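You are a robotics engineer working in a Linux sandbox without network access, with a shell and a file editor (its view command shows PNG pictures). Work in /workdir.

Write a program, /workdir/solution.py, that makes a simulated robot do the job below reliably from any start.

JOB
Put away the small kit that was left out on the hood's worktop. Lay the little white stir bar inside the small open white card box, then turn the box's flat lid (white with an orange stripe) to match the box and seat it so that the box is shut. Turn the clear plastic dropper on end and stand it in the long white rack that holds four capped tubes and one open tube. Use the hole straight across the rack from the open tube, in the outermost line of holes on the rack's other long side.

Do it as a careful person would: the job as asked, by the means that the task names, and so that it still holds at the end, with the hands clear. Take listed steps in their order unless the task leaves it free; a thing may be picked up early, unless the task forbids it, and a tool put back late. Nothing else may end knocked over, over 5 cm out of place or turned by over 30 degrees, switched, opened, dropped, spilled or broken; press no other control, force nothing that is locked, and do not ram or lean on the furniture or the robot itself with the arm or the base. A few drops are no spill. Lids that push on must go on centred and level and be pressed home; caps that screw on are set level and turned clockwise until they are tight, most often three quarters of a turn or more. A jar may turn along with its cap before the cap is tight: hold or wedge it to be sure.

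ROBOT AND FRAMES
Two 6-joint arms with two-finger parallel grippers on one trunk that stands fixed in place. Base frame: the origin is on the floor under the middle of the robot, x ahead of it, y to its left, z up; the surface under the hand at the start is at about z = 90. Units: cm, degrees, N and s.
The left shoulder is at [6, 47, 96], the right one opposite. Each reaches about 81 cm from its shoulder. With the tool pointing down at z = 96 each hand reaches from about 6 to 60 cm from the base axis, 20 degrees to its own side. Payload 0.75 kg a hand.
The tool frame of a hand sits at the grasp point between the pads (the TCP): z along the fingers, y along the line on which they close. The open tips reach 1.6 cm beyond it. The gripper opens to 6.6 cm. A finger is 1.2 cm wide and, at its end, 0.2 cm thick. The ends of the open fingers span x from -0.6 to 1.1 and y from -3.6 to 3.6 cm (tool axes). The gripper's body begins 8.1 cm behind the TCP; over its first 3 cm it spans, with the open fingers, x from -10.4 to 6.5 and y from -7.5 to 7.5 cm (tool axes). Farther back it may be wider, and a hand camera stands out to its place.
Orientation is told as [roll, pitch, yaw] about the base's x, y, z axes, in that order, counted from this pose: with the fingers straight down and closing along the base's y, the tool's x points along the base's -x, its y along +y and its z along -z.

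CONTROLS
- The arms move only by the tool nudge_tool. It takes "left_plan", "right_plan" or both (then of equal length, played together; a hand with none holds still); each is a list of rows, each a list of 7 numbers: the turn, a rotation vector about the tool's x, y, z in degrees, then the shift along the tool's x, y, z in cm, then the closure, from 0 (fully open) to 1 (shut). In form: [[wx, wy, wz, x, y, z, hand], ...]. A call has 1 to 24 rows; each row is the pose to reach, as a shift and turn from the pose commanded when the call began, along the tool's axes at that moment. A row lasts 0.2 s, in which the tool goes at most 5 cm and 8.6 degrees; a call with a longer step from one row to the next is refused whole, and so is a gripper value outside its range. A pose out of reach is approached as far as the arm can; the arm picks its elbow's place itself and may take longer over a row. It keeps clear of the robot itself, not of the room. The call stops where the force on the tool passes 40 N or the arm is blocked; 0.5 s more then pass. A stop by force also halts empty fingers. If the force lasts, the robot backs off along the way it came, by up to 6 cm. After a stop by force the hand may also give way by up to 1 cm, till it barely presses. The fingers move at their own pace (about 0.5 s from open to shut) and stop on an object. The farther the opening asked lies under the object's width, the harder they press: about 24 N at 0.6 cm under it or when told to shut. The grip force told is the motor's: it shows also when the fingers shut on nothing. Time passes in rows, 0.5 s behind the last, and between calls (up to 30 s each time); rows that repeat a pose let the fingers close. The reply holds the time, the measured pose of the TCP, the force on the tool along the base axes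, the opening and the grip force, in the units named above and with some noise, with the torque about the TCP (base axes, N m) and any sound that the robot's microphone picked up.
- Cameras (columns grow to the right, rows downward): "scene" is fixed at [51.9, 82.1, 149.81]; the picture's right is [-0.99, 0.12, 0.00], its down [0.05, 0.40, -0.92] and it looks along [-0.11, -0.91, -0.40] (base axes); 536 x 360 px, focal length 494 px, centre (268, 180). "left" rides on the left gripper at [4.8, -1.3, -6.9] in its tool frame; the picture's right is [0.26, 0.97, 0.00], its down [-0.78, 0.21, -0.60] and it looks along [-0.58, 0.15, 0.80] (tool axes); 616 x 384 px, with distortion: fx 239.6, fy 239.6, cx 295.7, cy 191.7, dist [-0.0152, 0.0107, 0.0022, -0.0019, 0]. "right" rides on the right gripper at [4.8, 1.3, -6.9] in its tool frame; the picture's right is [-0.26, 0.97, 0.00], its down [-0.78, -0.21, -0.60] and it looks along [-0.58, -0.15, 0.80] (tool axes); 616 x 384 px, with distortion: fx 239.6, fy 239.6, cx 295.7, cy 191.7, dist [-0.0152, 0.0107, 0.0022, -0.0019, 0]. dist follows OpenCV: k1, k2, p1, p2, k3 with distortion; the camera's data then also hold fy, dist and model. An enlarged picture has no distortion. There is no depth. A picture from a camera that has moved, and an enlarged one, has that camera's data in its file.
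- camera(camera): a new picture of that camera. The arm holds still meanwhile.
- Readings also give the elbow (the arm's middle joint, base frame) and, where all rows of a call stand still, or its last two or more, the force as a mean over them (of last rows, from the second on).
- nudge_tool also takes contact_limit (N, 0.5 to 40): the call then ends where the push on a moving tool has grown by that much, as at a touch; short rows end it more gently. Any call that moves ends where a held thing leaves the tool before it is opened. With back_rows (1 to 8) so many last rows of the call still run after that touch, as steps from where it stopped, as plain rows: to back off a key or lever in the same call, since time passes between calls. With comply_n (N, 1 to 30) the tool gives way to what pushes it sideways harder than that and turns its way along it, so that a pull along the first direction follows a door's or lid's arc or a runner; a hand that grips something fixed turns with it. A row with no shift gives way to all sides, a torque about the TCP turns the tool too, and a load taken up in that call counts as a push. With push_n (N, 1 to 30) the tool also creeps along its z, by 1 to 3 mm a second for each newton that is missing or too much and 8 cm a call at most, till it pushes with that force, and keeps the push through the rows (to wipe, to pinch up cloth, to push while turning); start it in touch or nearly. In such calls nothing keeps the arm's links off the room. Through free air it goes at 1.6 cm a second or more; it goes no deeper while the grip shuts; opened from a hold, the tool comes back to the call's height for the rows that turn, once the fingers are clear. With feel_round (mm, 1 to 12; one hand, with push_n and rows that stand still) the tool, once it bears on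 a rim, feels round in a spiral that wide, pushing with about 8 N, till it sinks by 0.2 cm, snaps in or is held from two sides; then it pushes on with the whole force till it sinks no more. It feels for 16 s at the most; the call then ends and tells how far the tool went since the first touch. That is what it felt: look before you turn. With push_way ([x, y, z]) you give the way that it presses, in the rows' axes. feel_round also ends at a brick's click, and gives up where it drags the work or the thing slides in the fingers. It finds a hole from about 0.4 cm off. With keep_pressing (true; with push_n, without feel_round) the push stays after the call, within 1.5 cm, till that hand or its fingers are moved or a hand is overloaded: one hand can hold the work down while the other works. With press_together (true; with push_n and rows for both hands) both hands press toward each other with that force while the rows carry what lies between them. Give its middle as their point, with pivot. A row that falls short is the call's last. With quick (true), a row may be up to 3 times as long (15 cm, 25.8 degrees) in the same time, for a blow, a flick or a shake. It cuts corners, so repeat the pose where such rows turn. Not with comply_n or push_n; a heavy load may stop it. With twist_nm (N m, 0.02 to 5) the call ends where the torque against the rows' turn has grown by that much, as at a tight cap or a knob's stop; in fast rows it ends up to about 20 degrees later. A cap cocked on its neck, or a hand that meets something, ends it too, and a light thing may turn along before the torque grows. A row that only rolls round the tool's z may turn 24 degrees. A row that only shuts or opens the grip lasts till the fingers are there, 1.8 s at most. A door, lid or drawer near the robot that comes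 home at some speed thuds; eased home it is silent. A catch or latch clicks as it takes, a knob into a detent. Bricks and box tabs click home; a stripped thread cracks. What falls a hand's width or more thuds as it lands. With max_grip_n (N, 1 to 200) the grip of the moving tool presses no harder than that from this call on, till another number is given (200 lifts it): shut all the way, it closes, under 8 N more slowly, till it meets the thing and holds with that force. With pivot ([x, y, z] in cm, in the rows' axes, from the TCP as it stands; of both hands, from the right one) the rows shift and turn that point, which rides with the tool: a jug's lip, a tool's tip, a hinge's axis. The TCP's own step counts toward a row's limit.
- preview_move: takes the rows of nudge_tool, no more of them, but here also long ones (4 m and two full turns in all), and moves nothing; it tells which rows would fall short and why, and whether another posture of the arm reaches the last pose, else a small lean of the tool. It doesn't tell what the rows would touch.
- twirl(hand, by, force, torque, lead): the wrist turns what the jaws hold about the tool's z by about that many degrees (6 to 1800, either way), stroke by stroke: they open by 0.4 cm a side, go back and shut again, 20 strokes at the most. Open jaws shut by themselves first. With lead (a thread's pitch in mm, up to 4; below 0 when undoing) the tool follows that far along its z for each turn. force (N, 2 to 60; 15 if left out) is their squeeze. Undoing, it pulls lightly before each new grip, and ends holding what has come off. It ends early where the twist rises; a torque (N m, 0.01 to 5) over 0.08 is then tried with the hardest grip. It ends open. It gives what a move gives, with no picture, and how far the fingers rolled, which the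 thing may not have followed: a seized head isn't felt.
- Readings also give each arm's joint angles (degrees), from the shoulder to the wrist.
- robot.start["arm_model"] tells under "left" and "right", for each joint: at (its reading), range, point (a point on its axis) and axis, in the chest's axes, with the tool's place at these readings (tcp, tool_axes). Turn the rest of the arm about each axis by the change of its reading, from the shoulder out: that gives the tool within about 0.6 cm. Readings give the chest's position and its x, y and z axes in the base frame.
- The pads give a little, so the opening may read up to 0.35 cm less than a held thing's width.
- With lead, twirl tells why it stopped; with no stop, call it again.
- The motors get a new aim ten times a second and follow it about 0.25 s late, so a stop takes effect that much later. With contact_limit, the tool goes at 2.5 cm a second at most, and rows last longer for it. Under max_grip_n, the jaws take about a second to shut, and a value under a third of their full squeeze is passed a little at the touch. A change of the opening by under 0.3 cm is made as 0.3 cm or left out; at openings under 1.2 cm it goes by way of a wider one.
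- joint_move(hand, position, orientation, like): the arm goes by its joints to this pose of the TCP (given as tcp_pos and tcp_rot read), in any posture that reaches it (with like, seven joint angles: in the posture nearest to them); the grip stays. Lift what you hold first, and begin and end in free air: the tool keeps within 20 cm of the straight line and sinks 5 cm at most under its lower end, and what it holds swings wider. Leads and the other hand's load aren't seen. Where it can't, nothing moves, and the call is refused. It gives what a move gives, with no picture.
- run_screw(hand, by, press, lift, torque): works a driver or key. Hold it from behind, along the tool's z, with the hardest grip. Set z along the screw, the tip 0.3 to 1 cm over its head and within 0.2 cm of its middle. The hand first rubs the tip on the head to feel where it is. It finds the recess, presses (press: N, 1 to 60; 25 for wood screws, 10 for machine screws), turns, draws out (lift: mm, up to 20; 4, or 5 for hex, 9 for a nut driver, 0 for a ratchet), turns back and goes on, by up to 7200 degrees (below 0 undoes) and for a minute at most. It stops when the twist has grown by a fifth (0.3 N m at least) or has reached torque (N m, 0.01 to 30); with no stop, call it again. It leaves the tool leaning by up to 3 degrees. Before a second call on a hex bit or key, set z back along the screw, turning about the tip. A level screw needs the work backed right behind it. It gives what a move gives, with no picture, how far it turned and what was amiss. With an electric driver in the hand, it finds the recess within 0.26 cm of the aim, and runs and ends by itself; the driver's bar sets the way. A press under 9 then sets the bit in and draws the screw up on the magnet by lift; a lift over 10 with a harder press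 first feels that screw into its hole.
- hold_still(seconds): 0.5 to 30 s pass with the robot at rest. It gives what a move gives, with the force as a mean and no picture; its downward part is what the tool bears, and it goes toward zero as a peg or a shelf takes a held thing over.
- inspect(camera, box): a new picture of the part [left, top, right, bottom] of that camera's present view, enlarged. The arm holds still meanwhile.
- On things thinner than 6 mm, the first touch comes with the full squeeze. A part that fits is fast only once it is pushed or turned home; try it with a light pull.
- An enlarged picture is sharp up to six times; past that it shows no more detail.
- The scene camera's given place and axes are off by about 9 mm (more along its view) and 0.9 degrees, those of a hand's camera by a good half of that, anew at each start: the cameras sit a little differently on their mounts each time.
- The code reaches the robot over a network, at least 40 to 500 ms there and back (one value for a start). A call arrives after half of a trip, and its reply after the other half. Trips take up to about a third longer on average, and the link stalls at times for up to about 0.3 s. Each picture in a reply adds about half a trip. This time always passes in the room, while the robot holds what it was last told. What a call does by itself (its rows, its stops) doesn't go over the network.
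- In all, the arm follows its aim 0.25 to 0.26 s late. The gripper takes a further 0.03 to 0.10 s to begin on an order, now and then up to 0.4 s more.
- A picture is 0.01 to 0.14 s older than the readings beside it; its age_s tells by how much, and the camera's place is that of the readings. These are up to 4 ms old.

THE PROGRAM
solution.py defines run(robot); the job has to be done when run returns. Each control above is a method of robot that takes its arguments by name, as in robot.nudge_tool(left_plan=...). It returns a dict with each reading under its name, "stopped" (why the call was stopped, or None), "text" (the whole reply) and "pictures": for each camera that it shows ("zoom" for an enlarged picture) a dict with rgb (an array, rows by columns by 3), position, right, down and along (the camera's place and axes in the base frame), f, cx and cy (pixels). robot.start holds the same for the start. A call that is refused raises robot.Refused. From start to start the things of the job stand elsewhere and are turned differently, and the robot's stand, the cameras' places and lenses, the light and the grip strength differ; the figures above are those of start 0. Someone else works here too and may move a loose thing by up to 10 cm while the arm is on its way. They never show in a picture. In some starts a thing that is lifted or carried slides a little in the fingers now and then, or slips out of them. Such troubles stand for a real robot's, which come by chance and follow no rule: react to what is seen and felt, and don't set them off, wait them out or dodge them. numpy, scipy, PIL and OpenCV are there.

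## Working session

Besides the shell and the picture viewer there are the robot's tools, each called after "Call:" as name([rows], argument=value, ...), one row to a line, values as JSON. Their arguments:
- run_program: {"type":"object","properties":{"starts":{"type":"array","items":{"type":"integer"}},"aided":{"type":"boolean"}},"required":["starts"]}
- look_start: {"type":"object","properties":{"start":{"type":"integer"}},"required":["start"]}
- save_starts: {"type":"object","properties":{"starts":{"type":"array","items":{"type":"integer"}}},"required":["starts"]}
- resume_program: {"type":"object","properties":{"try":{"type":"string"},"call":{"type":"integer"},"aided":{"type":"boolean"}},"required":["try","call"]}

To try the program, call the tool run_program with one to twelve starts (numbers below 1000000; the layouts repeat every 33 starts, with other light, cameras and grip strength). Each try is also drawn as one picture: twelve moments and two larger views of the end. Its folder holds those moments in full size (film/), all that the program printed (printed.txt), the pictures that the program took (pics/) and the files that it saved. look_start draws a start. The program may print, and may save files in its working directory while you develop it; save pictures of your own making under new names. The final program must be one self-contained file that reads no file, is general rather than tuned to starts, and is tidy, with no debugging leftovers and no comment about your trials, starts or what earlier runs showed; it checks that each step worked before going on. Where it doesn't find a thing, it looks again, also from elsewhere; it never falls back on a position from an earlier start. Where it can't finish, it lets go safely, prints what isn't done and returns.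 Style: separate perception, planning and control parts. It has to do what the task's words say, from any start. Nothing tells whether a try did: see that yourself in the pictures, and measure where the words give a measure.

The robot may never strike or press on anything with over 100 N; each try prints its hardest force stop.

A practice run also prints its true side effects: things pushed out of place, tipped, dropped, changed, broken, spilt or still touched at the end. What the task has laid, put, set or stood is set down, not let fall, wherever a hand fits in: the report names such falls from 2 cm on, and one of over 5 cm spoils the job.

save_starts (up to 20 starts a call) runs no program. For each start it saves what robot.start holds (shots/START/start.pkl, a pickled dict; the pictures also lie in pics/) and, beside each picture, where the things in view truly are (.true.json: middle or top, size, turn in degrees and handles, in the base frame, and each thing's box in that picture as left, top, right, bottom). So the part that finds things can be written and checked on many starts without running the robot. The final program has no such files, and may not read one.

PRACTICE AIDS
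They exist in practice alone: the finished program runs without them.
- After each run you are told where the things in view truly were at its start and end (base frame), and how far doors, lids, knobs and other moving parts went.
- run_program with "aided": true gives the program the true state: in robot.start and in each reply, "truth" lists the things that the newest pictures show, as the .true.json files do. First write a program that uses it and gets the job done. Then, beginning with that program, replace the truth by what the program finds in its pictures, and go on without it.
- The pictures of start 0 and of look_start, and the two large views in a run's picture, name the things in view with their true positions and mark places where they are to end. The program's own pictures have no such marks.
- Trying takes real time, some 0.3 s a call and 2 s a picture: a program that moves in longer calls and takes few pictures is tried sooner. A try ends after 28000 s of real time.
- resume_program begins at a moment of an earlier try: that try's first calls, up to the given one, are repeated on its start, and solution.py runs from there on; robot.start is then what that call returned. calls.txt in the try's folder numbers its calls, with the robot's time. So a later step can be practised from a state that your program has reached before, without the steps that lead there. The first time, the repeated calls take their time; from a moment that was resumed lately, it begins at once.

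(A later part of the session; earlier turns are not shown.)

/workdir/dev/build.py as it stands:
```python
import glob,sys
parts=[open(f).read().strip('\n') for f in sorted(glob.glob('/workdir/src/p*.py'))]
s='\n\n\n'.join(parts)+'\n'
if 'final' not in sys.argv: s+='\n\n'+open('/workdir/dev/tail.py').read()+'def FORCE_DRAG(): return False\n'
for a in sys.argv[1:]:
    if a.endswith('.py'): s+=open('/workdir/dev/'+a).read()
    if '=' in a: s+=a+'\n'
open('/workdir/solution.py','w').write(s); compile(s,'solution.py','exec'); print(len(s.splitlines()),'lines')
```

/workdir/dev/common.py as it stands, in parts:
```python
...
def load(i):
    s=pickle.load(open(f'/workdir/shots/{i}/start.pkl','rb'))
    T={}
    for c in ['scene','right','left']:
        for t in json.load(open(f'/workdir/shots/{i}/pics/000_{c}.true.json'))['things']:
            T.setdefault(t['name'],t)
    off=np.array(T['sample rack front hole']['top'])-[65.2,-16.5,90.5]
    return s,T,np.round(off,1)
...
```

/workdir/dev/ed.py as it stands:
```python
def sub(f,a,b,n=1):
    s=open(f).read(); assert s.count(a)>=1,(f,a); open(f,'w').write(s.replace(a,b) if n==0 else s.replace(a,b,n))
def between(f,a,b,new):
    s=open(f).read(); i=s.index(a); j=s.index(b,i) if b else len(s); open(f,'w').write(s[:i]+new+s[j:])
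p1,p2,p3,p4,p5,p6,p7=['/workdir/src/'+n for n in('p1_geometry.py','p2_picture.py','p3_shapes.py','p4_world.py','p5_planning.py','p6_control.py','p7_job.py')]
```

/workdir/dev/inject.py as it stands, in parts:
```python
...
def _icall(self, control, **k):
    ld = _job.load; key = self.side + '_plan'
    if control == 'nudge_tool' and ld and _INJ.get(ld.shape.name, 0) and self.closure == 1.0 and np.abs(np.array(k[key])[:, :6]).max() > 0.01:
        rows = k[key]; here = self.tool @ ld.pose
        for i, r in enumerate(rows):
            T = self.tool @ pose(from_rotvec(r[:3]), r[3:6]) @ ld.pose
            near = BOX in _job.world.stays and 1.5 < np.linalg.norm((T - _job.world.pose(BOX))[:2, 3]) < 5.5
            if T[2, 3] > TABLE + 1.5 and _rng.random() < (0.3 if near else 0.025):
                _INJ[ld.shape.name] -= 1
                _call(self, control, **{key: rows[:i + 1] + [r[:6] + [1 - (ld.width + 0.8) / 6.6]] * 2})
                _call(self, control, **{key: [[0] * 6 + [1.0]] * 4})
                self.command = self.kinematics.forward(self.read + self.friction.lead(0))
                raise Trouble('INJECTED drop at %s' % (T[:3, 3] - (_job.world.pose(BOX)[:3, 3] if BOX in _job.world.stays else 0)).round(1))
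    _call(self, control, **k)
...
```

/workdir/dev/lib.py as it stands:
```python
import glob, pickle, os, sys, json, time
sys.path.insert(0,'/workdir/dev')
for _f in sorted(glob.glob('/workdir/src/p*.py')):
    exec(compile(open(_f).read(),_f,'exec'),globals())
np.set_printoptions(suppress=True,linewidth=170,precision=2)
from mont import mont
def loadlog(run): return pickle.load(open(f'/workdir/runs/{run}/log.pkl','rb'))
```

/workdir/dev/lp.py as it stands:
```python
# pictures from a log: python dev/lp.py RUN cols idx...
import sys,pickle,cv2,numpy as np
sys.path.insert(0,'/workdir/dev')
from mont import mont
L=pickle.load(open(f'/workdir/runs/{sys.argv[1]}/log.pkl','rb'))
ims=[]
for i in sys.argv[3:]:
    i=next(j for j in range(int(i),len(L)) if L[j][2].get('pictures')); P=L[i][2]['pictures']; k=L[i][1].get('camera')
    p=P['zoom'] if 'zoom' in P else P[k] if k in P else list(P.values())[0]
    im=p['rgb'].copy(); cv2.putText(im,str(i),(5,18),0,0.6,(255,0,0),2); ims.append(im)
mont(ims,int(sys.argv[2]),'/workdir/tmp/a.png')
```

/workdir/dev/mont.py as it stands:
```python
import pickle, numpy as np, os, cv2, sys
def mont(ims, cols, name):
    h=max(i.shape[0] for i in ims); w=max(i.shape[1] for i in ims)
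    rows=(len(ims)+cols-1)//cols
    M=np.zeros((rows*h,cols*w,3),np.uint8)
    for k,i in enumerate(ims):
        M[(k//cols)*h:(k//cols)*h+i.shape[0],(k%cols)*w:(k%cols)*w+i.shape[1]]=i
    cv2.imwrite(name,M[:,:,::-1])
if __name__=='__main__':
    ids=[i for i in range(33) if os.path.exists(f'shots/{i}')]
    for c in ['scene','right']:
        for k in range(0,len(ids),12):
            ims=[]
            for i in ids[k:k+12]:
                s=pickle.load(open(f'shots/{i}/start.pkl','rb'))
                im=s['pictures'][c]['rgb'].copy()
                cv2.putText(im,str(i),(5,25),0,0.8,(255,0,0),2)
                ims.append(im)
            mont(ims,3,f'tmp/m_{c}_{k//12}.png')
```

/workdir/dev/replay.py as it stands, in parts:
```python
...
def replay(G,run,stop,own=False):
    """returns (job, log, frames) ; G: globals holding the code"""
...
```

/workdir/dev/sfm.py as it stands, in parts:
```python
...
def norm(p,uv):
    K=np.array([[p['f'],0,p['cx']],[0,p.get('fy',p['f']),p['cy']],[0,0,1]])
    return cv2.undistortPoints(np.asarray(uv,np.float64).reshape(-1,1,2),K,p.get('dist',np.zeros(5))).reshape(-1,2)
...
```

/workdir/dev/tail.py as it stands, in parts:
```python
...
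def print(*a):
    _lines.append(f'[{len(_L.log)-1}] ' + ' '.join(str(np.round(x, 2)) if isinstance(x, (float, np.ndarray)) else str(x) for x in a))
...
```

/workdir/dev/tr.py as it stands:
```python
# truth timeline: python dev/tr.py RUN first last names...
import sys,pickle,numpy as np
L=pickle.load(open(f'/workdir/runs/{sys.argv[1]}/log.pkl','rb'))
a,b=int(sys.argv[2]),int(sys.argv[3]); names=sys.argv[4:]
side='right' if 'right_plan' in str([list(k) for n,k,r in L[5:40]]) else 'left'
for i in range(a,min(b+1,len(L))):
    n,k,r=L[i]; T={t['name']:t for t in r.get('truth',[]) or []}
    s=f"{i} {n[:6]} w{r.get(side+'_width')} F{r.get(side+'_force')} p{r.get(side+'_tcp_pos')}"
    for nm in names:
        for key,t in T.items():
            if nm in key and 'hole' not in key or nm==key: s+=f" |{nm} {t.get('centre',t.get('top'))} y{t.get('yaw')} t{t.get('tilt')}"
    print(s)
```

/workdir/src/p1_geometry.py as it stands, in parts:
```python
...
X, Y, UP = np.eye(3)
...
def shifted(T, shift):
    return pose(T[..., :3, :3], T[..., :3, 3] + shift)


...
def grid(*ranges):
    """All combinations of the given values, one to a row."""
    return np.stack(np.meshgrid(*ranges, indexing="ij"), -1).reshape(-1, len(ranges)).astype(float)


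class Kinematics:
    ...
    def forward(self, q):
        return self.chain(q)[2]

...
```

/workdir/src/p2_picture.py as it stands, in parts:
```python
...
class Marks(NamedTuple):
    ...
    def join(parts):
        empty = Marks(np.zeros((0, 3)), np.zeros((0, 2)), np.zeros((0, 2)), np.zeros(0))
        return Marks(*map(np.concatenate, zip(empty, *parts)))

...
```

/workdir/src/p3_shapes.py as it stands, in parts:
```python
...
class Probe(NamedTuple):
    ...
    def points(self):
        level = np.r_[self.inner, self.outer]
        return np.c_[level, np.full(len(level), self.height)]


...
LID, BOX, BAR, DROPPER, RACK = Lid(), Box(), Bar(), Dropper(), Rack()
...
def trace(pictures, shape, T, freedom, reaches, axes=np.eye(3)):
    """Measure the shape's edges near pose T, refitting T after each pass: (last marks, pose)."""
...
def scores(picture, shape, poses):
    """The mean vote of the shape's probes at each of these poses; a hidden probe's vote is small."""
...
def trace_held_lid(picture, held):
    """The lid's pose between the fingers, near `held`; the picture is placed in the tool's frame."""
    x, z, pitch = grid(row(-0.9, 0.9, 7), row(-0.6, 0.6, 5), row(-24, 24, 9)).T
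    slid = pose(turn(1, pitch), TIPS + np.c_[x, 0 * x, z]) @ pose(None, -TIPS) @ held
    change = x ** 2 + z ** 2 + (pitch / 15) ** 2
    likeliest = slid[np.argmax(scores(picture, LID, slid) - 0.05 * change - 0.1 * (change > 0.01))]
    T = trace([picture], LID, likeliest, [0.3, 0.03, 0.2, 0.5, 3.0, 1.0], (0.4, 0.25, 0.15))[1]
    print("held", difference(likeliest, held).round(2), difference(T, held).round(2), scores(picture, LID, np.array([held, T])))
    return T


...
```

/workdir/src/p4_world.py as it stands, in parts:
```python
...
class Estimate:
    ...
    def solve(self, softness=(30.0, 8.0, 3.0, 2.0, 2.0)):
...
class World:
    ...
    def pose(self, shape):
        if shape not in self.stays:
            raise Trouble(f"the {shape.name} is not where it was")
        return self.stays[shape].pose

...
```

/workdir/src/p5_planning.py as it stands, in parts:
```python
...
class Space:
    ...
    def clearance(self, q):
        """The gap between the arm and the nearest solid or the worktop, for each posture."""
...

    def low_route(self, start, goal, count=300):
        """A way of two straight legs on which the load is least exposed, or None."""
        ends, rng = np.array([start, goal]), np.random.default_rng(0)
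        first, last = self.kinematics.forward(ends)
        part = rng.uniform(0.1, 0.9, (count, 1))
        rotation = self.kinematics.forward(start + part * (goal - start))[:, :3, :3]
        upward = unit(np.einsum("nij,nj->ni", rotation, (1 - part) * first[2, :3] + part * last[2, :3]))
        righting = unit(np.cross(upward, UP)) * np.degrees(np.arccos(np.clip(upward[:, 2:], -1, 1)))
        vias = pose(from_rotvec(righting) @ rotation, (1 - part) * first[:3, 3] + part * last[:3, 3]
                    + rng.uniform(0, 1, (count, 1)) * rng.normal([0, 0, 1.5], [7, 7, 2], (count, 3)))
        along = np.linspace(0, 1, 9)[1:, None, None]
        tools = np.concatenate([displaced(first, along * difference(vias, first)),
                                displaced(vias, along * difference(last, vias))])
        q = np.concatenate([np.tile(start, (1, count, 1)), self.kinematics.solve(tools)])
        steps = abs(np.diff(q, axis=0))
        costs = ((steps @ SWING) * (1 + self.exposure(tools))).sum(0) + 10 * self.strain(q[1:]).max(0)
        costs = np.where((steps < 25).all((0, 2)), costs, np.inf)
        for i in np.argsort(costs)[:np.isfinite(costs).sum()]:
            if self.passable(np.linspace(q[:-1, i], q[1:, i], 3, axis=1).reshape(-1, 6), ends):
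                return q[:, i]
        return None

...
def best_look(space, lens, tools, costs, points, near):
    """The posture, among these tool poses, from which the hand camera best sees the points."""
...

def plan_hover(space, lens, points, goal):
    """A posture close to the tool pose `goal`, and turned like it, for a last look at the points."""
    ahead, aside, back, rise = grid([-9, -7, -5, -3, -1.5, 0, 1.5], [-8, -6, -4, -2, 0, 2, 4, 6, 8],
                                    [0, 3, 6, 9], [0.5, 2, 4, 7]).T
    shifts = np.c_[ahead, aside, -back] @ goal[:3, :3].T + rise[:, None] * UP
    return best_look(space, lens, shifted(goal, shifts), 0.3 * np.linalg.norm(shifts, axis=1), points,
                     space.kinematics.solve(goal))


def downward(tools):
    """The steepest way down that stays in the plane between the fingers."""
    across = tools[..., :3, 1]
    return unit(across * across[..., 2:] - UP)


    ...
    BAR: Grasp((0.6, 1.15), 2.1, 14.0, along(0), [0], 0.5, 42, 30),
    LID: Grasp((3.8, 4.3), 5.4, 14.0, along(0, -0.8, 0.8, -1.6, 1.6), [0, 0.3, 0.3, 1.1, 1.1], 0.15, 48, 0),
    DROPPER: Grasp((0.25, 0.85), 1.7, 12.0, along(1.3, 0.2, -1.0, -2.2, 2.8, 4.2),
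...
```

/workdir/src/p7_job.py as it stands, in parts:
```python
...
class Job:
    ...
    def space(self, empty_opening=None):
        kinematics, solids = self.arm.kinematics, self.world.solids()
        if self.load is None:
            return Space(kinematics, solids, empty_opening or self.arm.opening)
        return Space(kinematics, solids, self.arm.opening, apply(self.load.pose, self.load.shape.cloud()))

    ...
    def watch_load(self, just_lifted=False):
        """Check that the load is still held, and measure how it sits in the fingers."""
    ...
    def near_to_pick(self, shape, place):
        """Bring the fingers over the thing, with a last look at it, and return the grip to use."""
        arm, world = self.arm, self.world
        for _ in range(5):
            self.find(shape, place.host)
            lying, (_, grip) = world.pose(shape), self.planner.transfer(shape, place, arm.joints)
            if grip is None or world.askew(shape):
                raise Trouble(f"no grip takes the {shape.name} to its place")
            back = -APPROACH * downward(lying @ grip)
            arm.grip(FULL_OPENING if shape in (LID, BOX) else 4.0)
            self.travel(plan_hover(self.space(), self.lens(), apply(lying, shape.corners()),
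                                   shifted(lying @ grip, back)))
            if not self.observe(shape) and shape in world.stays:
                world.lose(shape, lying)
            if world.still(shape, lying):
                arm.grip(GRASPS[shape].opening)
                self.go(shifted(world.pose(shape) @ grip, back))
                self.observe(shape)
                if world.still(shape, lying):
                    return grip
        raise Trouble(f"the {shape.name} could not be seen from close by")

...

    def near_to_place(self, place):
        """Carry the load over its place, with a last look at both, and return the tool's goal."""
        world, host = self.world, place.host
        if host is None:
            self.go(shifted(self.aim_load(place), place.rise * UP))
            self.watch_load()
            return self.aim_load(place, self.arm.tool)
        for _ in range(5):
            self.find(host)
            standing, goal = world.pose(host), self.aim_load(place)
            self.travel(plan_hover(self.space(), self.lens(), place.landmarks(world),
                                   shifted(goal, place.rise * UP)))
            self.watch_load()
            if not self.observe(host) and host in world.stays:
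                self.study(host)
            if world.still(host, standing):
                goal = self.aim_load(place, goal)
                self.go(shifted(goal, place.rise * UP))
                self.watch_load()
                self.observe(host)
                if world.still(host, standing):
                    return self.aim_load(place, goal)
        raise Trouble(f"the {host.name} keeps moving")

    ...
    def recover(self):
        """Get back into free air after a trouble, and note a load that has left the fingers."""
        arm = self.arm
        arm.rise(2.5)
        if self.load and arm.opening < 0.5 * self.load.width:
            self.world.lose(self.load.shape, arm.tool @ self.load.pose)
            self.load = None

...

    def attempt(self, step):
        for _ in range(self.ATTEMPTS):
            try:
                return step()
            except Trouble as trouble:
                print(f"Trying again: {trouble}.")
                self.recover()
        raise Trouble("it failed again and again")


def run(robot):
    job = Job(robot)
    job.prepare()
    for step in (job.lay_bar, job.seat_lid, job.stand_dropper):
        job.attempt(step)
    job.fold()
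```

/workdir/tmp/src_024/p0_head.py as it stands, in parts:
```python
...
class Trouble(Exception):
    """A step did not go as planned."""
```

```bash
cd /workdir; python dev/tr.py 025_start3 40 115 'paper box' | awk '{k=$(NF-4) $(NF-3) $(NF-1)} k!=p {print} {p=k}' | cut -c1-160 | head -20; grep -n '>' runs/025_start3/trace.txt | tail -12
cat > dev/t28.py <<'EOF'
from lib import *
from replay import replay
def FORCE_DRAG(): return False
job,L,fr,_=replay(globals(),'025_start20',98)
t=fr['travel']; space,here,posture=t['space'],t['here'],t['posture']
K=job.arm.kinematics
print(here,posture,K.forward(here)[:3,3],K.forward(posture)[:3,3],job.world.pose(BOX)[:3,3],space.clearance(np.array([here,posture])))
print(t['way'])
EOF
python dev/t28.py
```

```text
40 inspec wNone FNone pNone |paper box [42.8, -10.6, 91.3] y-180.0 t0
87 nudge_ w4.11 F[-0.4, -0.6, -7.6] p[38.0, -4.71, 93.86] |paper box [42.8, -10.7, 91.3] y-179.0 t0
89 nudge_ w4.11 F[4.8, 6.4, -3.7] p[38.07, -14.43, 98.36] |paper box [42.6, -11.4, 91.3] y-168.0 t0
105 nudge_ w4.11 F[-1.5, -2.1, 4.3] p[42.87, -11.4, 94.35] |paper box [42.5, -11.4, 91.4] y-168.0 t0
107 nudge_ w4.11 F[10.4, 9.6, 16.3] p[42.95, -11.31, 94.24] |paper box [42.6, -11.4, 91.3] y-168.0 t0
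108 nudge_ w4.11 F[6.8, 7.3, 20.8] p[43.06, -11.22, 94.08] |paper box [42.7, -11.3, 91.3] y-168.0 t0
109 nudge_ w4.11 F[-9.1, -9.8, -3.4] p[43.08, -11.18, 94.13] |paper box [42.7, -11.2, 91.3] y-168.0 t0
110 nudge_ w4.11 F[-12.5, -11.9, -3.7] p[42.88, -11.38, 94.86] |paper box [42.5, -11.5, 92.1] y-168.0 t2
112 nudge_ w4.91 F[-17.0, -16.7, -5.5] p[43.74, -10.03, 94.93] |paper box [43.2, -10.3, 91.3] y-169.0 t0
19:[22] > study dropper
22:[25] > study lid
25:[28] > study box
28:[31] > pick stir bar InBox
35:[50] > set_down InBox
42:[61] > let_go InBox ndarray
43:[64] > study box
46:[69] > pick lid OnBox
54:[88] > set_down OnBox bool
67:[107] > press_home ndarray
93:<run_path>.Trouble: INJECTED drop at [0.4 1.5 3.5]
124:<run_path>.Trouble: INJECTED drop at [0.6 1.5 5.7]
travel 2
travel 2
travel 3
travel 2
travel 2
travel 3
travel 2
travel 2
travel 2
travel 2
travel 2
travel 2
travel 2
touch 0.05455025870939778 [-0.05 -0.08 -0.05 -0.23  0.38 -0.14]
width 0.91
travel low
travel low
above [ 0.07  0.07  0.05  0.07 -0.12  0.15]
touch 0.0 [ 0.07  0.07  0.05  0.07 -0.12  0.15]
travel 2Traceback (most recent call last):
  File "/workdir/dev/t28.py", line 4, in <module>
    job,L,fr,_=replay(globals(),'025_start20',98)
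               ~~~~~~^^^^^^^^^^^^^^^^^^^^^^^^^^^^
  File "/workdir/dev/replay.py", line 24, in replay
    try: G['run'](Fake(L,stop))
         ~~~~~~~~^^^^^^^^^^^^^^
  File "/workdir/src/p7_job.py", line 411, in run
    job.attempt(step)
    ~~~~~~~~~~~^^^^^^
  File "/workdir/src/p7_job.py", line 400, in attempt
    return step()
  File "/workdir/src/p7_job.py", line 355, in seat_lid
    self.free_lid()
    ~~~~~~~~~~~~~^^
  File "/workdir/src/p7_job.py", line 323, in free_lid
    or self.planner.transfer(LID, OnBox(), arm.joints)[0] > 12 or FORCE_DRAG())
                                                                  ^^^^^^^^^^
NameError: name 'FORCE_DRAG' is not defined
```

```bash
cd /workdir; echo 'def FORCE_DRAG(): return False' >> dev/lib.py
cat > dev/t28.py <<'EOF'
from lib import *
from replay import replay
import builtins
for run,c in (('025_start20',98),('025_start3',88),('025_start2',111)):
    job,L,fr,_=replay(globals(),run,c,own=True)
    t=fr['travel']; space,here,posture=t['space'],t['here'],t['posture']
    K=job.arm.kinematics
    print(here,posture,K.forward(here)[:3,3],K.forward(posture)[:3,3],job.world.pose(_['BOX'])[:3,3],space.clearance(np.array([here,posture])))
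    print(K.forward(t['way'])[::2,:3,3].T, 'goal',fr['near_to_place']['goal'][:3,3])
EOF
sed -i 's/G=dict(__name__=.own.); exec/G=dict(__name__="own",FORCE_DRAG=lambda:False); exec/; s/G\[.print.\]=lambda \*a:None/G["print"]=lambda *a:None/' dev/replay.py; python dev/t28.py 2>&1 | tail -20
```

```text
[ 47.57  41.27  50.45   3.96  84.02 -42.85] [  37.64   15.83   84.36    3.94   84.76 -141.45] [42.59 -4.94 93.86] [ 38.2  -20.44  98.08] [ 40.11 -12.49  90.  ] [1.52 4.29]
[[ 42.59  38.2 ]
 [ -4.94 -20.44]
 [ 93.86  98.08]] goal [ 39.89 -12.48  94.41]
[ 52.71  37.65  56.54  -0.13  86.05 -37.25] [38.17 19.42 76.3   0.12 84.23 38.08] [38.07 -4.96 93.94] [ 41.71 -18.87  99.35] [ 42.83 -10.87  90.  ] [-0.26  4.22]
[[ 38.07  37.21  36.35  35.49  34.63  36.4   38.17  39.94  41.71]
 [ -4.96  -6.42  -7.87  -9.33 -10.78 -12.81 -14.83 -16.85 -18.87]
 [ 93.94  94.81  95.68  96.54  97.41  97.89  98.38  98.86  99.35]] goal [ 43.19 -10.87  94.36]
[ 51.09  32.93  65.16   3.93  77.49 140.16] [41.05 38.11 46.68  5.48 99.55 54.34] [37.97 -5.27 93.85] [ 43.65 -11.72  98.83] [ 38.32 -18.71  90.  ] [2.22 3.81]
[[ 37.97  38.83  39.69  40.55  41.42  41.97  42.53  43.09  43.65]
 [ -5.27  -5.25  -5.23  -5.22  -5.2   -6.83  -8.46 -10.09 -11.72]
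 [ 93.85  93.68  93.51  93.34  93.17  94.59  96.    97.41  98.83]] goal [ 38.64 -18.82  94.25]
```

```bash
cd /workdir/dev; cat > /tmp/e4.py <<'EOF'
from ed import *
sub(p5,"[0, 0.3, 0.3, 1.1, 1.1], 0.15, 48, 0),","[0, 0.3, 0.3, 1.1, 1.1], 0.15, 48, 0,\n               lift=3.6),")
sub(p5,"part = rng.uniform(0.1, 0.9, (count, 1))","part = rng.uniform(0.0, 0.9, (count, 1))")
sub(p5,"def low_route(self, start, goal, count=300)","def low_route(self, start, goal, count=400)")
between(p5,'def plan_hover(','def downward','''def plan_hover(space, lens, points, goal, here):
    """A posture close to the tool pose `goal`, and turned like it, for a last look at the points."""
    ahead, aside, back, rise = grid([-9, -7, -5, -3, -1.5, 0, 1.5], [-8, -6, -4, -2, 0, 2, 4, 6, 8],
                                    [0, 3, 6, 9], [0.5, 2, 4, 7]).T
    shifts = np.c_[ahead, aside, -back] @ goal[:3, :3].T + rise[:, None] * UP
    tools = shifted(goal, shifts)
    costs = 0.3 * np.linalg.norm(shifts, axis=1)
    if len(space.outlines[2]):
        costs += 0.15 * np.linalg.norm((tools - here)[:, :3, 3], axis=1)
    return best_look(space, lens, tools, costs, points, space.kinematics.solve(goal))


''')
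sub(p7,"shifted(lying @ grip, back)))","shifted(lying @ grip, back), arm.tool))")
sub(p7,"shifted(goal, place.rise * UP)))\n            self.watch_load()\n            if not","shifted(goal, place.rise * UP), self.arm.tool))\n            self.watch_load()\n            if not")
sub(p3,'''    likeliest = slid[np.argmax(scores(picture, LID, slid) - 0.05 * change - 0.1 * (change > 0.01))]
''','''    doubt = np.where(change < 0.01, 0.0, np.where(change < 0.3, np.inf, 0.1 + 0.05 * change))
    likeliest = slid[np.argmax(scores(picture, LID, slid) - doubt)]
''')
between(p7,'    def attempt(self','def run(','''    def attempt(self, step):
        for tried in range(self.ATTEMPTS):
            try:
                if tried:
                    self.recover()
                return step()
            except Trouble as trouble:
                print(f"Trying again: {trouble}.")
        raise Trouble("it failed again and again")


''')
sub('inject.py',"and self.closure == 1.0 and","and self.closure == 1.0 and self.opening > 0.5 * ld.width and")
EOF
PYTHONPATH=. python /tmp/e4.py; cd ..; python dev/build.py inject.py "Job.stand_dropper=lambda s:None"
```

```text
2370 lines
```

Call:
run_program(starts=[2,3,20], aided=true)

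```text
start 2: the program ran to its end; ended at 2083 s after 706 calls; force stops 0; side effects: ph box was pushed out of place; ph box/cap is still touched; picture: runs/026_start2/film.png
truly, at the start (base frame, cm): stir bar middle [42.5, -24.3, 90.5], turned 31.0 degrees; indicator paper box middle [33.3, -12.7, 91.4], turned 163.0 degrees; dropper middle [48.0, -13.3, 90.7], turned 56.0 degrees; sample rack front hole top [60.2, -16.5, 90.5], turned -92.0 degrees; heat knob middle [32.9, -31.5, 96.6], turned to 0.0 degrees (shut 0.0, open 270.0); large flask middle [44.8, -36.0, 110.1], turned -104.0 degrees; stir knob middle [32.9, -41.0, 96.6], turned to 90.0 degrees (shut 0.0, open 270.0); hotplate stirrer middle [41.3, -36.2, 115.0], turned -90.0 degrees; box lid middle [38.0, -5.0, 90.1], turned -90.0 degrees; small beaker middle [60.0, 41.0, 93.6], turned -125.0 degrees; teaspoon middle [58.5, 60.5, 90.7], turned -84.0 degrees; battery balance tare key middle [65.1, 49.1, 93.6], slid to -0.0 (shut 0.0, open 0.2); tube cap middle [65.7, -24.3, 99.9], turned -115.0 degrees; tube cap middle [65.8, -22.4, 99.9], turned -70.0 degrees; tube cap middle [65.8, -20.5, 99.9], turned -105.0 degrees; tube cap middle [65.9, -18.6, 99.9], turned -120.0 degrees
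truly, at the end (base frame, cm): indicator paper box middle [29.9, -19.1, 99.3], turned -88.0 degrees; dropper middle [48.0, -13.3, 90.7], turned 56.0 degrees; sample rack front hole top [60.2, -16.5, 90.5], turned -92.0 degrees; box lid middle [29.3, -19.2, 100.7], turned 92.0 degrees; hotplate stirrer middle [41.3, -36.2, 115.0], turned -90.0 degrees; large flask middle [44.8, -36.0, 110.1], turned -104.0 degrees; sample rack middle [63.1, -15.7, 92.6], turned -92.0 degrees; tube cap middle [65.8, -20.5, 99.9], turned -105.0 degrees; tube cap middle [65.9, -18.6, 99.9], turned -120.0 degrees; tube cap middle [65.8, -22.4, 99.9], turned -70.0 degrees; sample tube middle [65.8, -20.5, 95.3], turned -105.0 degrees; sample tube middle [65.9, -18.6, 95.3], turned -120.0 degrees; sample tube middle [65.8, -22.4, 95.3], turned -70.0 degrees; sample tube middle [65.7, -24.3, 95.3], turned -115.0 degrees; blank tube middle [65.9, -16.7, 94.5], turned -90.0 degrees
truly, parts that move: heat knob turns from 0 (shut) to 270 (open) degrees: 0 at the start, 0 to 0 on the way, 0 at the end; stir knob turns from 0 (shut) to 270 (open) degrees: 90 at the start, 90 to 90 on the way, 90 at the end; battery balance tare key slides from 0 (shut) to 2 (open) mm: -0 at the start, -0 to -0 on the way, -0 at the end; mixer switch turns from -11 (shut) to 11 (open) degrees: -11 at the start, -11 to -11 on the way, -11 at the end
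Traceback (most recent call last):
  File "solution.py", line 2336, in run
    try: _run(_L)
         ~~~~^^^^
  File "solution.py", line 2296, in run
    job.attempt(step)
    ~~~~~~~~~~~^^^^^^
  File "solution.py", line 2289, in attempt
    raise Trouble("it failed again and again")
<run_path>.Trouble: it failed again and again

ound.
[399] Trying again: the box was not found.
[442] Trying again: the box was not found.
[484] Trying again: the box was not found.
[527] Trying again: the box was not found.
[569] Trying again: the box was not found.
[614] Trying again: the box was not found.
[660] Trying again: the box was not found.
[706] Trying again: the box was not found.
[706] Traceback (most recent call last):
  File "solution.py", line 2336, in run
    try: _run(_L)
         ~~~~^^^^
  File "solution.py", line 2296,  cpu 244s calls 707

start 3: the program ran to its end; ended at 481 s after 270 calls; force stops 0; side effects: none; picture: runs/026_start3/film.png
truly, at the start (base frame, cm): stir bar middle [41.7, -25.5, 90.5], turned -17.0 degrees; indicator paper box middle [42.8, -10.6, 91.3], turned -180.0 degrees; dropper middle [39.3, -15.5, 90.7], turned 2.0 degrees; sample rack front hole top [60.2, -16.5, 90.5], turned -92.0 degrees; thermometer middle [44.8, -36.4, 116.6], turned -135.0 degrees; large flask middle [44.8, -36.0, 110.1], turned -104.0 degrees; heat knob middle [32.9, -31.5, 96.6], turned to 0.0 degrees (shut 0.0, open 270.0); stir knob middle [32.9, -41.0, 96.6], turned to 90.0 degrees (shut 0.0, open 270.0); hotplate stirrer middle [41.3, -36.2, 115.0], turned -90.0 degrees; hotplate power switch middle [39.9, -44.3, 92.9], turned to 11.0 degrees (shut -11.0, open 11.0); box lid middle [38.0, -5.0, 90.1], turned -90.0 degrees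; small beaker middle [60.0, 41.0, 93.6], turned -125.0 degrees; tube cap middle [65.7, -24.3, 99.9], turned -115.0 degrees; tube cap middle [65.8, -22.4, 99.9], turned -70.0 degrees; tube cap middle [65.8, -20.5, 99.9], turned -105.0 degrees; teaspoon middle [58.5, 60.5, 90.7], turned -84.0 degrees
truly, at the end (base frame, cm): indicator paper box middle [42.8, -10.6, 91.3], turned 180.0 degrees; dropper middle [39.3, -15.5, 90.7], turned 2.0 degrees; sample rack front hole top [60.2, -16.5, 90.5], turned -92.0 degrees; stir knob middle [32.9, -41.0, 96.6], turned to 90.0 degrees (shut 0.0, open 270.0); large flask middle [44.8, -36.0, 110.1], turned -104.0 degrees; thermometer middle [44.8, -36.4, 116.6], turned -135.0 degrees; hotplate power switch middle [39.9, -44.3, 92.9], turned to 11.0 degrees (shut -11.0, open 11.0); hotplate stirrer middle [41.3, -36.2, 115.0], turned -90.0 degrees
truly, parts that move: heat knob turns from 0 (shut) to 270 (open) degrees: 0 at the start, 0 to 0 on the way, 0 at the end; stir knob turns from 0 (shut) to 270 (open) degrees: 90 at the start, 90 to 90 on the way, 90 at the end; hotplate power switch turns from -11 (shut) to 11 (open) degrees: 11 at the start, 11 to 11 on the way, 11 at the end
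[90] Trying again: a move was cut short (stopped in row 18 (right hand): the held thing left the tool; the commanded pose is now the measured one).
[98] Drag [-1.25  2.17  0.  ]
[140] Trying again: INJECTED drop at [-1.2  4.6  5.4].
[147] Drag [0. 4. 0.]
[189] Trying again: INJECTED drop at [-1.1  4.8  5.2].
[197] Drag [-2.    3.46  0.  ] cpu 66s calls 271

start 20: the program ran to its end; ended at 599 s after 300 calls; force stops 0; side effects: none; picture: runs/026_start20/film.png
truly, at the start (base frame, cm): stir bar middle [46.7, -19.6, 90.5], turned -65.0 degrees; indicator paper box middle [40.6, -12.5, 91.3], turned 178.0 degrees; dropper middle [51.9, -16.2, 90.7], turned -76.0 degrees; sample rack front hole top [65.2, -16.5, 90.5], turned -92.0 degrees; heat knob middle [37.9, -31.5, 96.6], turned to 0.0 degrees (shut 0.0, open 270.0); large flask middle [49.8, -36.0, 110.1], turned -104.0 degrees; stir knob middle [37.9, -41.0, 96.6], turned to 90.0 degrees (shut 0.0, open 270.0); thermometer middle [49.8, -36.4, 116.6], turned -135.0 degrees; hotplate stirrer middle [46.3, -36.2, 115.0], turned -90.0 degrees; box lid middle [43.0, -5.0, 90.1], turned -90.0 degrees; small beaker middle [65.0, 41.0, 93.6], turned -125.0 degrees; teaspoon middle [63.5, 60.5, 90.7], turned -84.0 degrees; battery balance tare key middle [70.1, 49.1, 93.6], slid to -0.0 (shut 0.0, open 0.2); rubber stopper middle [66.0, 17.0, 103.7], turned -60.0 degrees; medium beaker middle [68.0, 73.0, 94.8], turned -62.0 degrees; mixer cup middle [77.0, 30.0, 100.0], slid to -0.0 (shut 0.0, open 0.4)
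truly, at the end (base frame, cm): indicator paper box middle [40.5, -13.1, 91.3], turned -180.0 degrees; dropper middle [51.9, -16.2, 90.7], turned -76.0 degrees; sample rack front hole top [65.2, -16.5, 90.5], turned -92.0 degrees; stir knob middle [37.9, -41.0, 96.6], turned to 90.0 degrees (shut 0.0, open 270.0); heat knob middle [37.9, -31.5, 96.6], turned to 0.0 degrees (shut 0.0, open 270.0); large flask middle [49.8, -36.0, 110.1], turned -104.0 degrees; thermometer middle [49.8, -36.4, 116.6], turned -135.0 degrees; hotplate stirrer middle [46.3, -36.2, 115.0], turned -90.0 degrees; box lid middle [40.5, -13.1, 92.9], turned 0.0 degrees
truly, parts that move: heat knob turns from 0 (shut) to 270 (open) degrees: 0 at the start, 0 to 0 on the way, 0 at the end; stir knob turns from 0 (shut) to 270 (open) degrees: 90 at the start, 90 to 90 on the way, 90 at the end; battery balance tare key slides from 0 (shut) to 2 (open) mm: -0 at the start, -0 to -0 on the way, -0 at the end; mixer cup slides from 0 (shut) to 4 (open) mm: -0 at the start, -0 to -0 on the way, -0 at the end
[90] Trying again: INJECTED drop at [1.1 7.3 4.3].
[100] Drag [0.  2.5 0. ]
[144] Trying again: INJECTED drop at [-3.1  3.5  5.7].
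[151] Drag [ 2.    3.46 -0.95]
[171] Trying again: no grip takes the lid to its place.
[173] Drag [ 2.    3.46 -0.85]
[194] Trying again: no grip takes the lid to its place.
[196] Drag [ 1.25  2.17 -0.85]
[237] Trying again: INJECTED drop at [-0.6  5.7  3.6]. cpu 80s calls 301
```

```bash
cd /workdir; cat > dev/ev.py <<'EOF'
# events with the truth of lid and box beside them: python dev/ev.py RUN first last [names]
import sys,pickle,re,numpy as np
run,a,b=sys.argv[1],int(sys.argv[2]),int(sys.argv[3]); names=sys.argv[4:] or ['box lid','indicator paper box']
L=pickle.load(open(f'/workdir/runs/{run}/log.pkl','rb'))
T={};TT=[]
for n,k,r in L:
    T={**T,**{t['name']:t for t in r.get('truth',[]) or []}}; TT.append(T)
last=None
for l in open(f'/workdir/runs/{run}/trace.txt'):
    m=re.match(r'\[(\d+)\] (.*)',l)
    if not m or not a<=int(m[1])<=b or re.match(r'travel|held \[-?0\. +-?0\. +-?0\. |> set|  observe \S+ ?\S* True|above',m[2]): continue
    t=TT[int(m[1])]; s=' '.join(f"|{t[n].get('centre',t[n].get('top'))} y{t[n]['yaw']:.0f} t{t[n].get('tilt')}" for n in names if n in t)
    print(f'[{m[1]}]',m[2][:95],s if s!=last else ''); last=s
EOF
python dev/ev.py 026_start2 90 330; echo; python dev/ev.py 026_start20 85 300
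```

```text
[90] held [  0.3    0.     0.02  -0.   -12.     0.  ] [ 0.09  0.    0.01  0.21 -0.66 -0.34] [0.55 0. |[38.0, -5.1, 93.7] y-90 t0 |[33.3, -12.7, 91.4] y163 t0
[93] held [ 0.3   0.   -0.28 -0.   -6.    0.  ] [-0.    0.01 -0.04 -0.13 -0.2   0.  ] [0.46 0.48] |[36.6, -7.3, 94.9] y-17 t0 |[33.3, -12.7, 91.4] y163 t0
[97] Trying again: INJECTED drop at [2.7 4.4 4.5]. |[36.0, -8.1, 90.1] y-17 t0 |[33.3, -12.7, 91.4] y163 t0
[99]   world.lose lid 
[105] fallen 0.85 [36.05 -8.05 90.03] 2.38 
[105]   world.put lid [36.05 -8.05 90.  ] -17.02 
[105] Drag [2.   3.46 0.  ] 
[107]   world.lose lid 
[113] touch -0.03 |[36.0, -8.0, 90.1] y-17 t0 |[33.3, -12.7, 91.4] y163 t0
[114] wiped [-0.03  0.11  0.02 -0.18  0.25  0.48] |[37.8, -5.1, 90.1] y-17 t0 |[33.3, -12.7, 91.4] y163 t0
[122] fallen 0.84 [37.87 -5.05 90.03] 0.75 
[122]   world.put lid [37.87 -5.05 90.  ] -17.47 
[122] > pick lid OnBox 
[128]   world.put dropper [ 48.38 -12.72  90.  ] 55.76 
[139] touch -0.02 [-0.05 -0.07  0.02 -0.15  0.01 -0.06] 
[140] width 4.12 |[37.8, -5.1, 90.2] y-18 t0 |[33.3, -12.7, 91.4] y163 t0
[148] Trying again: INJECTED drop at [3.  4.6 4.3]. |[36.4, -7.8, 90.1] y-17 t0 |[33.3, -12.7, 91.4] y163 t0
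[150]   world.lose lid 
[155] fallen 0.83 [36.47 -7.69 90.05] 1.65 
[155]   world.put lid [36.47 -7.69 90.  ] -17.51 
[155] Drag [1.25 2.17 0.  ] 
[157]   world.lose lid 
[162] touch -0.09 |[36.4, -7.7, 90.1] y-17 t0 |[33.3, -12.7, 91.4] y163 t0
[163] wiped [-0.09  0.07  0.07 -0.45  0.34 -0.13] |[37.6, -5.8, 90.1] y-17 t0 |[33.3, -12.7, 91.4] y163 t0
[171] fallen 0.84 [37.75 -5.73 90.03] 0.76 |[37.7, -5.8, 90.1] y-17 t0 |[33.3, -12.7, 91.4] y163 t0
[171]   world.put lid [37.75 -5.73 90.  ] -16.92 
[171] > pick lid OnBox 
[190] touch -0.09 [ 0.01  0.09  0.09 -0.09  0.12  0.16] 
[191] width 4.12 |[37.6, -5.9, 90.1] y-17 t0 |[33.3, -12.7, 91.4] y163 t0
[193] held [ 0.29  0.    0.29  0.   -6.   -0.  ] [ 0.08  0.06 -0.05  0.2  -0.86  0.41] [0.58 0.58] |[37.7, -5.9, 93.6] y-18 t1 |[33.3, -12.7, 91.4] y163 t0
[195] Trying again: INJECTED drop at [2.5 6.  2.6]. |[36.2, -6.2, 90.1] y-17 t0 |[33.3, -12.7, 91.4] y163 t0
[197]   world.lose lid 
[205] fallen 0.83 [36.24 -6.14 90.02] 1.65 
[205]   world.put lid [36.24 -6.14 90.  ] -17.34 
[205] Drag [2.17 1.25 0.  ] 
[207]   world.lose lid 
[214] touch -0.11 
[215] wiped [ 0.18 -0.21  0.1  -0.38  0.08 -0.37] |[37.8, -5.0, 90.1] y-17 t0 |[33.3, -12.7, 91.4] y163 t0
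[223] fallen 0.83 [37.95 -4.93 90.04] 0.56 |[37.9, -5.0, 90.1] y-17 t0 |[33.3, -12.7, 91.4] y163 t0
[223]   world.put lid [37.95 -4.93 90.  ] -17.51 
[223] > pick lid OnBox 
[239] touch -0.09 [-0.03 -0.02  0.09 -0.09  0.16  0.06] 
[240] width 4.15 |[37.8, -5.1, 90.2] y-18 t0 |[33.3, -12.7, 91.4] y163 t0
[250]   observe box False missing [] |[33.2, -12.7, 94.5] y-17 t1 |[33.3, -12.7, 91.4] y163 t0
[256] touch 0.02 [-0.13 -0.1  -0.02 -0.38  0.33  0.01] |[33.4, -12.6, 92.8] y-17 t0 |[33.4, -12.6, 91.3] y163 t0
[256] > press_home ndarray 
[257] pressed [-0.25 -0.19  0.45 -0.99  0.79 -0.  ] 4.15 13.6 |[33.4, -12.5, 92.8] y-17 t0 |[33.4, -12.5, 91.3] y163 t0
[262] rim 0.32491675 |[35.4, -11.6, 94.1] y-17 t1 |[35.4, -11.6, 92.6] y163 t1
[262] Trying again: the lid has not taken hold. 
[267]   world.lose box |[38.5, -5.9, 97.6] y-17 t2 |[38.4, -5.9, 96.0] y163 t2
[267]   observe box False missing ['box'] 
[276]   world.put dropper [ 48.58 -12.51  90.  ] 57.18 |[17.6, -22.4, 101.0] y101 t25 |[18.2, -22.3, 99.6] y-79 t25
[301]   world.put dropper [ 48.55 -12.55  90.  ] 56.56 |[29.9, -22.6, 101.9] y95 t25 |[30.5, -22.2, 100.5] y-86 t25
[314] Trying again: the box was not found. |[54.5, -17.1, 99.4] y-56 t23 |[54.7, -16.5, 98.0] y124 t23

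[85] touch 0.03 [-0.1  -0.04 -0.03 -0.13  0.16 -0.15] |[43.0, -5.0, 90.1] y-90 t0 |[40.6, -12.5, 91.3] y179 t0
[86] width 4.13 |[42.9, -5.0, 90.2] y-90 t0 |[40.6, -12.5, 91.3] y179 t0
[90] Trying again: INJECTED drop at [1.1 7.3 4.3]. |[42.0, -5.3, 90.1] y-83 t0 |[40.6, -12.5, 91.3] y179 t0
[92]   world.lose lid 
[100] fallen 0.82 [41.55 -5.23 90.11] 0.24 
[100]   world.put lid [41.55 -5.23 90.  ] -83.52 
[100] Drag [0.  2.5 0. ] 
[102]   world.lose lid 
[111] touch -0.01 |[42.1, -5.2, 90.1] y-83 t0 |[40.6, -12.5, 91.3] y179 t0
[112] wiped [-0.28  0.2   0.03 -0.04  0.24  0.16] |[42.4, -3.3, 90.1] y-83 t0 |[40.6, -12.5, 91.3] y179 t0
[120] fallen 0.82 [41.86 -3.21 90.04] 0.38 |[42.3, -3.2, 90.1] y-83 t0 |[40.6, -12.5, 91.3] y179 t0
[120]   world.put lid [41.86 -3.21 90.  ] -82.84 
[120] > pick lid OnBox 
[139] touch -0.0 [-0.13 -0.06  0.   -0.34  0.31  0.23] 
[140] width 4.13 |[42.1, -3.2, 90.2] y-83 t0 |[40.6, -12.5, 91.3] y179 t0
[142] held [ 0.3   0.    0.59  0.   -6.    0.  ] [ 0.02  0.01  0.07 -0.31 -1.21  0.28] [0.54 0.54] |[42.3, -3.2, 93.6] y-83 t0 |[40.6, -12.5, 91.3] y179 t0
[144] Trying again: INJECTED drop at [-3.1  3.5  5.7]. |[37.5, -8.5, 91.9] y-39 t26 |[40.6, -12.5, 91.3] y179 t0
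[146]   world.lose lid 
[151] fallen 0.82 [36.99 -8.5  91.83] 26.07 
[151]   world.put lid [36.99 -8.5  91.83] -39.42 
[151] Drag [ 2.    3.46 -0.95] 
[153]   world.lose lid 
[159] touch -0.16 |[37.5, -8.4, 91.9] y-39 t26 |[40.6, -12.5, 91.3] y179 t0
[161] wiped [ 0.04 -0.    0.36  0.21 -0.15 -0.05] |[38.1, -8.1, 91.7] y-32 t25 |[40.6, -12.5, 91.3] y179 t0
[171] fallen 0.81 [37.58 -8.09 91.66] 25.25 
[171]   world.put lid [37.58 -8.09 91.66] -31.75 
[171] > pick lid OnBox 
[171] Trying again: no grip takes the lid to its place. 
[173] Drag [ 2.    3.46 -0.85] 
[175]   world.lose lid 
[184] touch -0.08 |[38.2, -8.0, 91.7] y-31 t25 |[40.6, -12.6, 91.3] y179 t0
[186] wiped [ 0.03  0.17  0.37 -0.1  -0.14  0.16] |[38.4, -7.7, 91.6] y-29 t42 |[40.7, -12.6, 91.3] y179 t0
[194] fallen 0.72 [37.82 -7.58 91.56] 40.13 
[194]   world.put lid [37.82 -7.58 91.56] -28.62 
[194] > pick lid OnBox 
[194] Trying again: no grip takes the lid to its place. 
[196] Drag [ 1.25  2.17 -0.85] 
[198]   world.lose lid 
[204] touch -0.03 |[38.3, -7.7, 91.5] y-30 t40 |[40.6, -12.9, 91.3] y179 t0
[205] wiped [-0.13  0.02  0.07 -0.05  0.16  0.14] |[39.0, -6.7, 90.2] y-23 t1 |[40.6, -13.3, 91.3] y-180 t0
[213] fallen 0.84 [38.54 -6.39 90.06] 2.64 |[39.0, -6.7, 90.2] y-23 t0 |[40.6, -13.3, 91.3] y-180 t0
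[213]   world.put lid [38.54 -6.39 90.  ] -23.02 
[213] > pick lid OnBox 
[232] touch -0.04 [-0.01 -0.04  0.04 -0.16  0.24 -0.08] 
[233] width 4.14 |[39.0, -6.8, 90.2] y-23 t0 |[40.6, -13.3, 91.3] y-180 t0
[237] Trying again: INJECTED drop at [-0.6  5.7  3.6]. |[39.8, -6.6, 90.1] y-12 t0 |[40.6, -13.3, 91.3] y-180 t0
[239]   world.lose lid 
[247] fallen 0.82 [39.32 -6.42 90.07] 0.47 
[247]   world.put lid [39.32 -6.42 90.  ] -11.89 
[247] > pick lid OnBox 
[253]   world.put box [ 40.12 -13.02  90.  ] -0.33 
[263] touch -0.02 [-0.06 -0.06  0.02 -0.22  0.44 -0.3 ] 
[264] width 4.13 |[39.8, -6.7, 90.2] y-12 t0 |[40.6, -13.3, 91.3] y-180 t0
[274]   observe box False missing [] |[40.6, -13.3, 94.5] y0 t1 |[40.6, -13.3, 91.3] y-180 t0
[279] touch 0.09 [-0.1  -0.07 -0.09 -0.44  0.41 -0.01] |[40.5, -13.1, 92.9] y0 t1 |[40.5, -13.1, 91.3] y-180 t0
[279] > press_home ndarray 
[280] pressed [-0.28 -0.2   0.25 -1.06  1.23 -0.2 ] 4.13 11.9 |[40.7, -13.0, 92.8] y0 t1 |[40.7, -13.0, 91.3] y-180 t0
[285] rim 0.054892015 |[38.3, -14.5, 93.9] y0 t1 |[38.3, -14.5, 92.4] y-180 t1
[291] > let_go OnBox ndarray |[40.5, -13.1, 92.9] y0 t0 |[40.5, -13.1, 91.3] y-180 t0
[293]   world.put lid [ 40.01 -13.15  92.7 ] -0.22 
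[294] > study lid 
[299] > fold 
```

```bash
cd /workdir; for s in 2 3 20; do ls -l --time-style=full-iso runs/026_start$s/ | awk '{print $7,$9}' | sort | sed -n '2p;$p'; done; uptime; free -m | head -2; df -h /workdir | tail -1; du -sh runs; python dev/lp.py 026_start2 2 260 262; python dev/ev.py 026_start3 85 270 | grep -v -e touch -e width -e 'world.lose'
```

```text
00:00:00.000000000 calls.txt
16:30:48.754992381 film
00:00:00.000000000 calls.txt
15:12:37.274820911 film
00:00:00.000000000 calls.txt
15:14:04.002824081 film
 16:32:04 up  7:43,  0 users,  load average: 0.03, 0.05, 0.01
               total        used        free      shared  buff/cache   available
Mem:            3984         359        3426          13         426        3625
/dev/vda        252G  4.4G   77G   6% /
2.8G	runs
[90] Trying again: a move was cut short (stopped in row 18 (right hand): the held thing left the too |[39.1, -4.0, 90.1] y-157 t0 |[42.8, -10.6, 91.3] y-180 t0
[98] fallen 0.86 [39.24 -4.25 89.97] 1.57 
[98]   world.put lid [39.24 -4.25 90.  ] -157.13 
[98] Drag [-1.25  2.17  0.  ] 
[106] wiped [-0.57  0.35 -0.04 -0.17  0.81  0.37] |[38.4, -2.5, 90.1] y-157 t0 |[42.8, -10.6, 91.3] y-180 t0
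[115] fallen 0.86 [38.48 -2.7  89.95] 0.25 |[38.3, -2.4, 90.1] y-157 t0 |[42.8, -10.6, 91.3] y-180 t0
[115]   world.put lid [38.48 -2.7  90.  ] -157.31 
[115] > pick lid OnBox 
[140] Trying again: INJECTED drop at [-1.2  4.6  5.4]. |[41.9, -5.9, 90.1] y-180 t0 |[42.8, -10.6, 91.3] y-180 t0
[147] fallen 0.85 [42.   -6.14 90.06] 1.96 
[147]   world.put lid [42.   -6.14 90.  ] 179.9 
[147] Drag [0. 4. 0.] 
[158] wiped [-0.39  0.11 -0.1  -0.53  0.74  0.82] |[42.2, -2.4, 90.1] y180 t0 |[42.8, -10.6, 91.3] y-180 t0
[166] fallen 0.84 [42.3  -2.61 89.99] 1.68 
[166]   world.put lid [42.3  -2.61 90.  ] 179.86 
[166] > pick lid OnBox 
[185] held [  0.26   0.    -0.04   0.   -12.     0.  ] [-0.   -0.    0.02 -0.32 -0.49 -0.05] [0.55 0. |[42.8, -4.5, 96.2] y-180 t0 |[42.8, -10.6, 91.3] y-180 t0
[189] Trying again: INJECTED drop at [-1.1  4.8  5.2]. |[42.3, -5.3, 90.1] y-179 t0 |[42.8, -10.6, 91.3] y-180 t0
[197] fallen 0.86 [42.5  -5.52 89.96] 1.64 
[197]   world.put lid [42.5  -5.52 90.  ] -179.74 
[197] Drag [-2.    3.46  0.  ] 
[209] wiped [-0.63  0.31 -0.11 -0.19  0.87  0.61] |[41.1, -2.3, 90.1] y-179 t0 |[42.8, -10.6, 91.3] y-180 t0
[216] fallen 0.85 [41.25 -2.49 89.97] 1.91 
[216]   world.put lid [41.25 -2.49 90.  ] -179.48 
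[216] > pick lid OnBox 
[244]   observe box False missing [] |[42.8, -10.6, 94.1] y-180 t0 |[42.8, -10.6, 91.3] y-180 t0
[251] > press_home ndarray 
[252] pressed [-0.28 -0.18  0.1  -1.31  1.46  0.13] 4.11 14.5 |[43.0, -10.4, 92.8] y180 t0 |[43.0, -10.4, 91.3] y-180 t0
[257] rim -0.09522673 |[44.0, -8.5, 93.8] y180 t2 |[43.9, -8.5, 92.3] y-180 t2
[262] > let_go OnBox ndarray |[42.8, -10.6, 92.9] y180 t1 |[42.8, -10.6, 91.4] y-180 t1
[264]   world.put lid [ 42.9  -10.89  92.7 ] 179.91 |[42.8, -10.6, 92.9] y180 t0 |[42.8, -10.6, 91.3] y180 t0
[265] > study lid 
[269] > fold 
```

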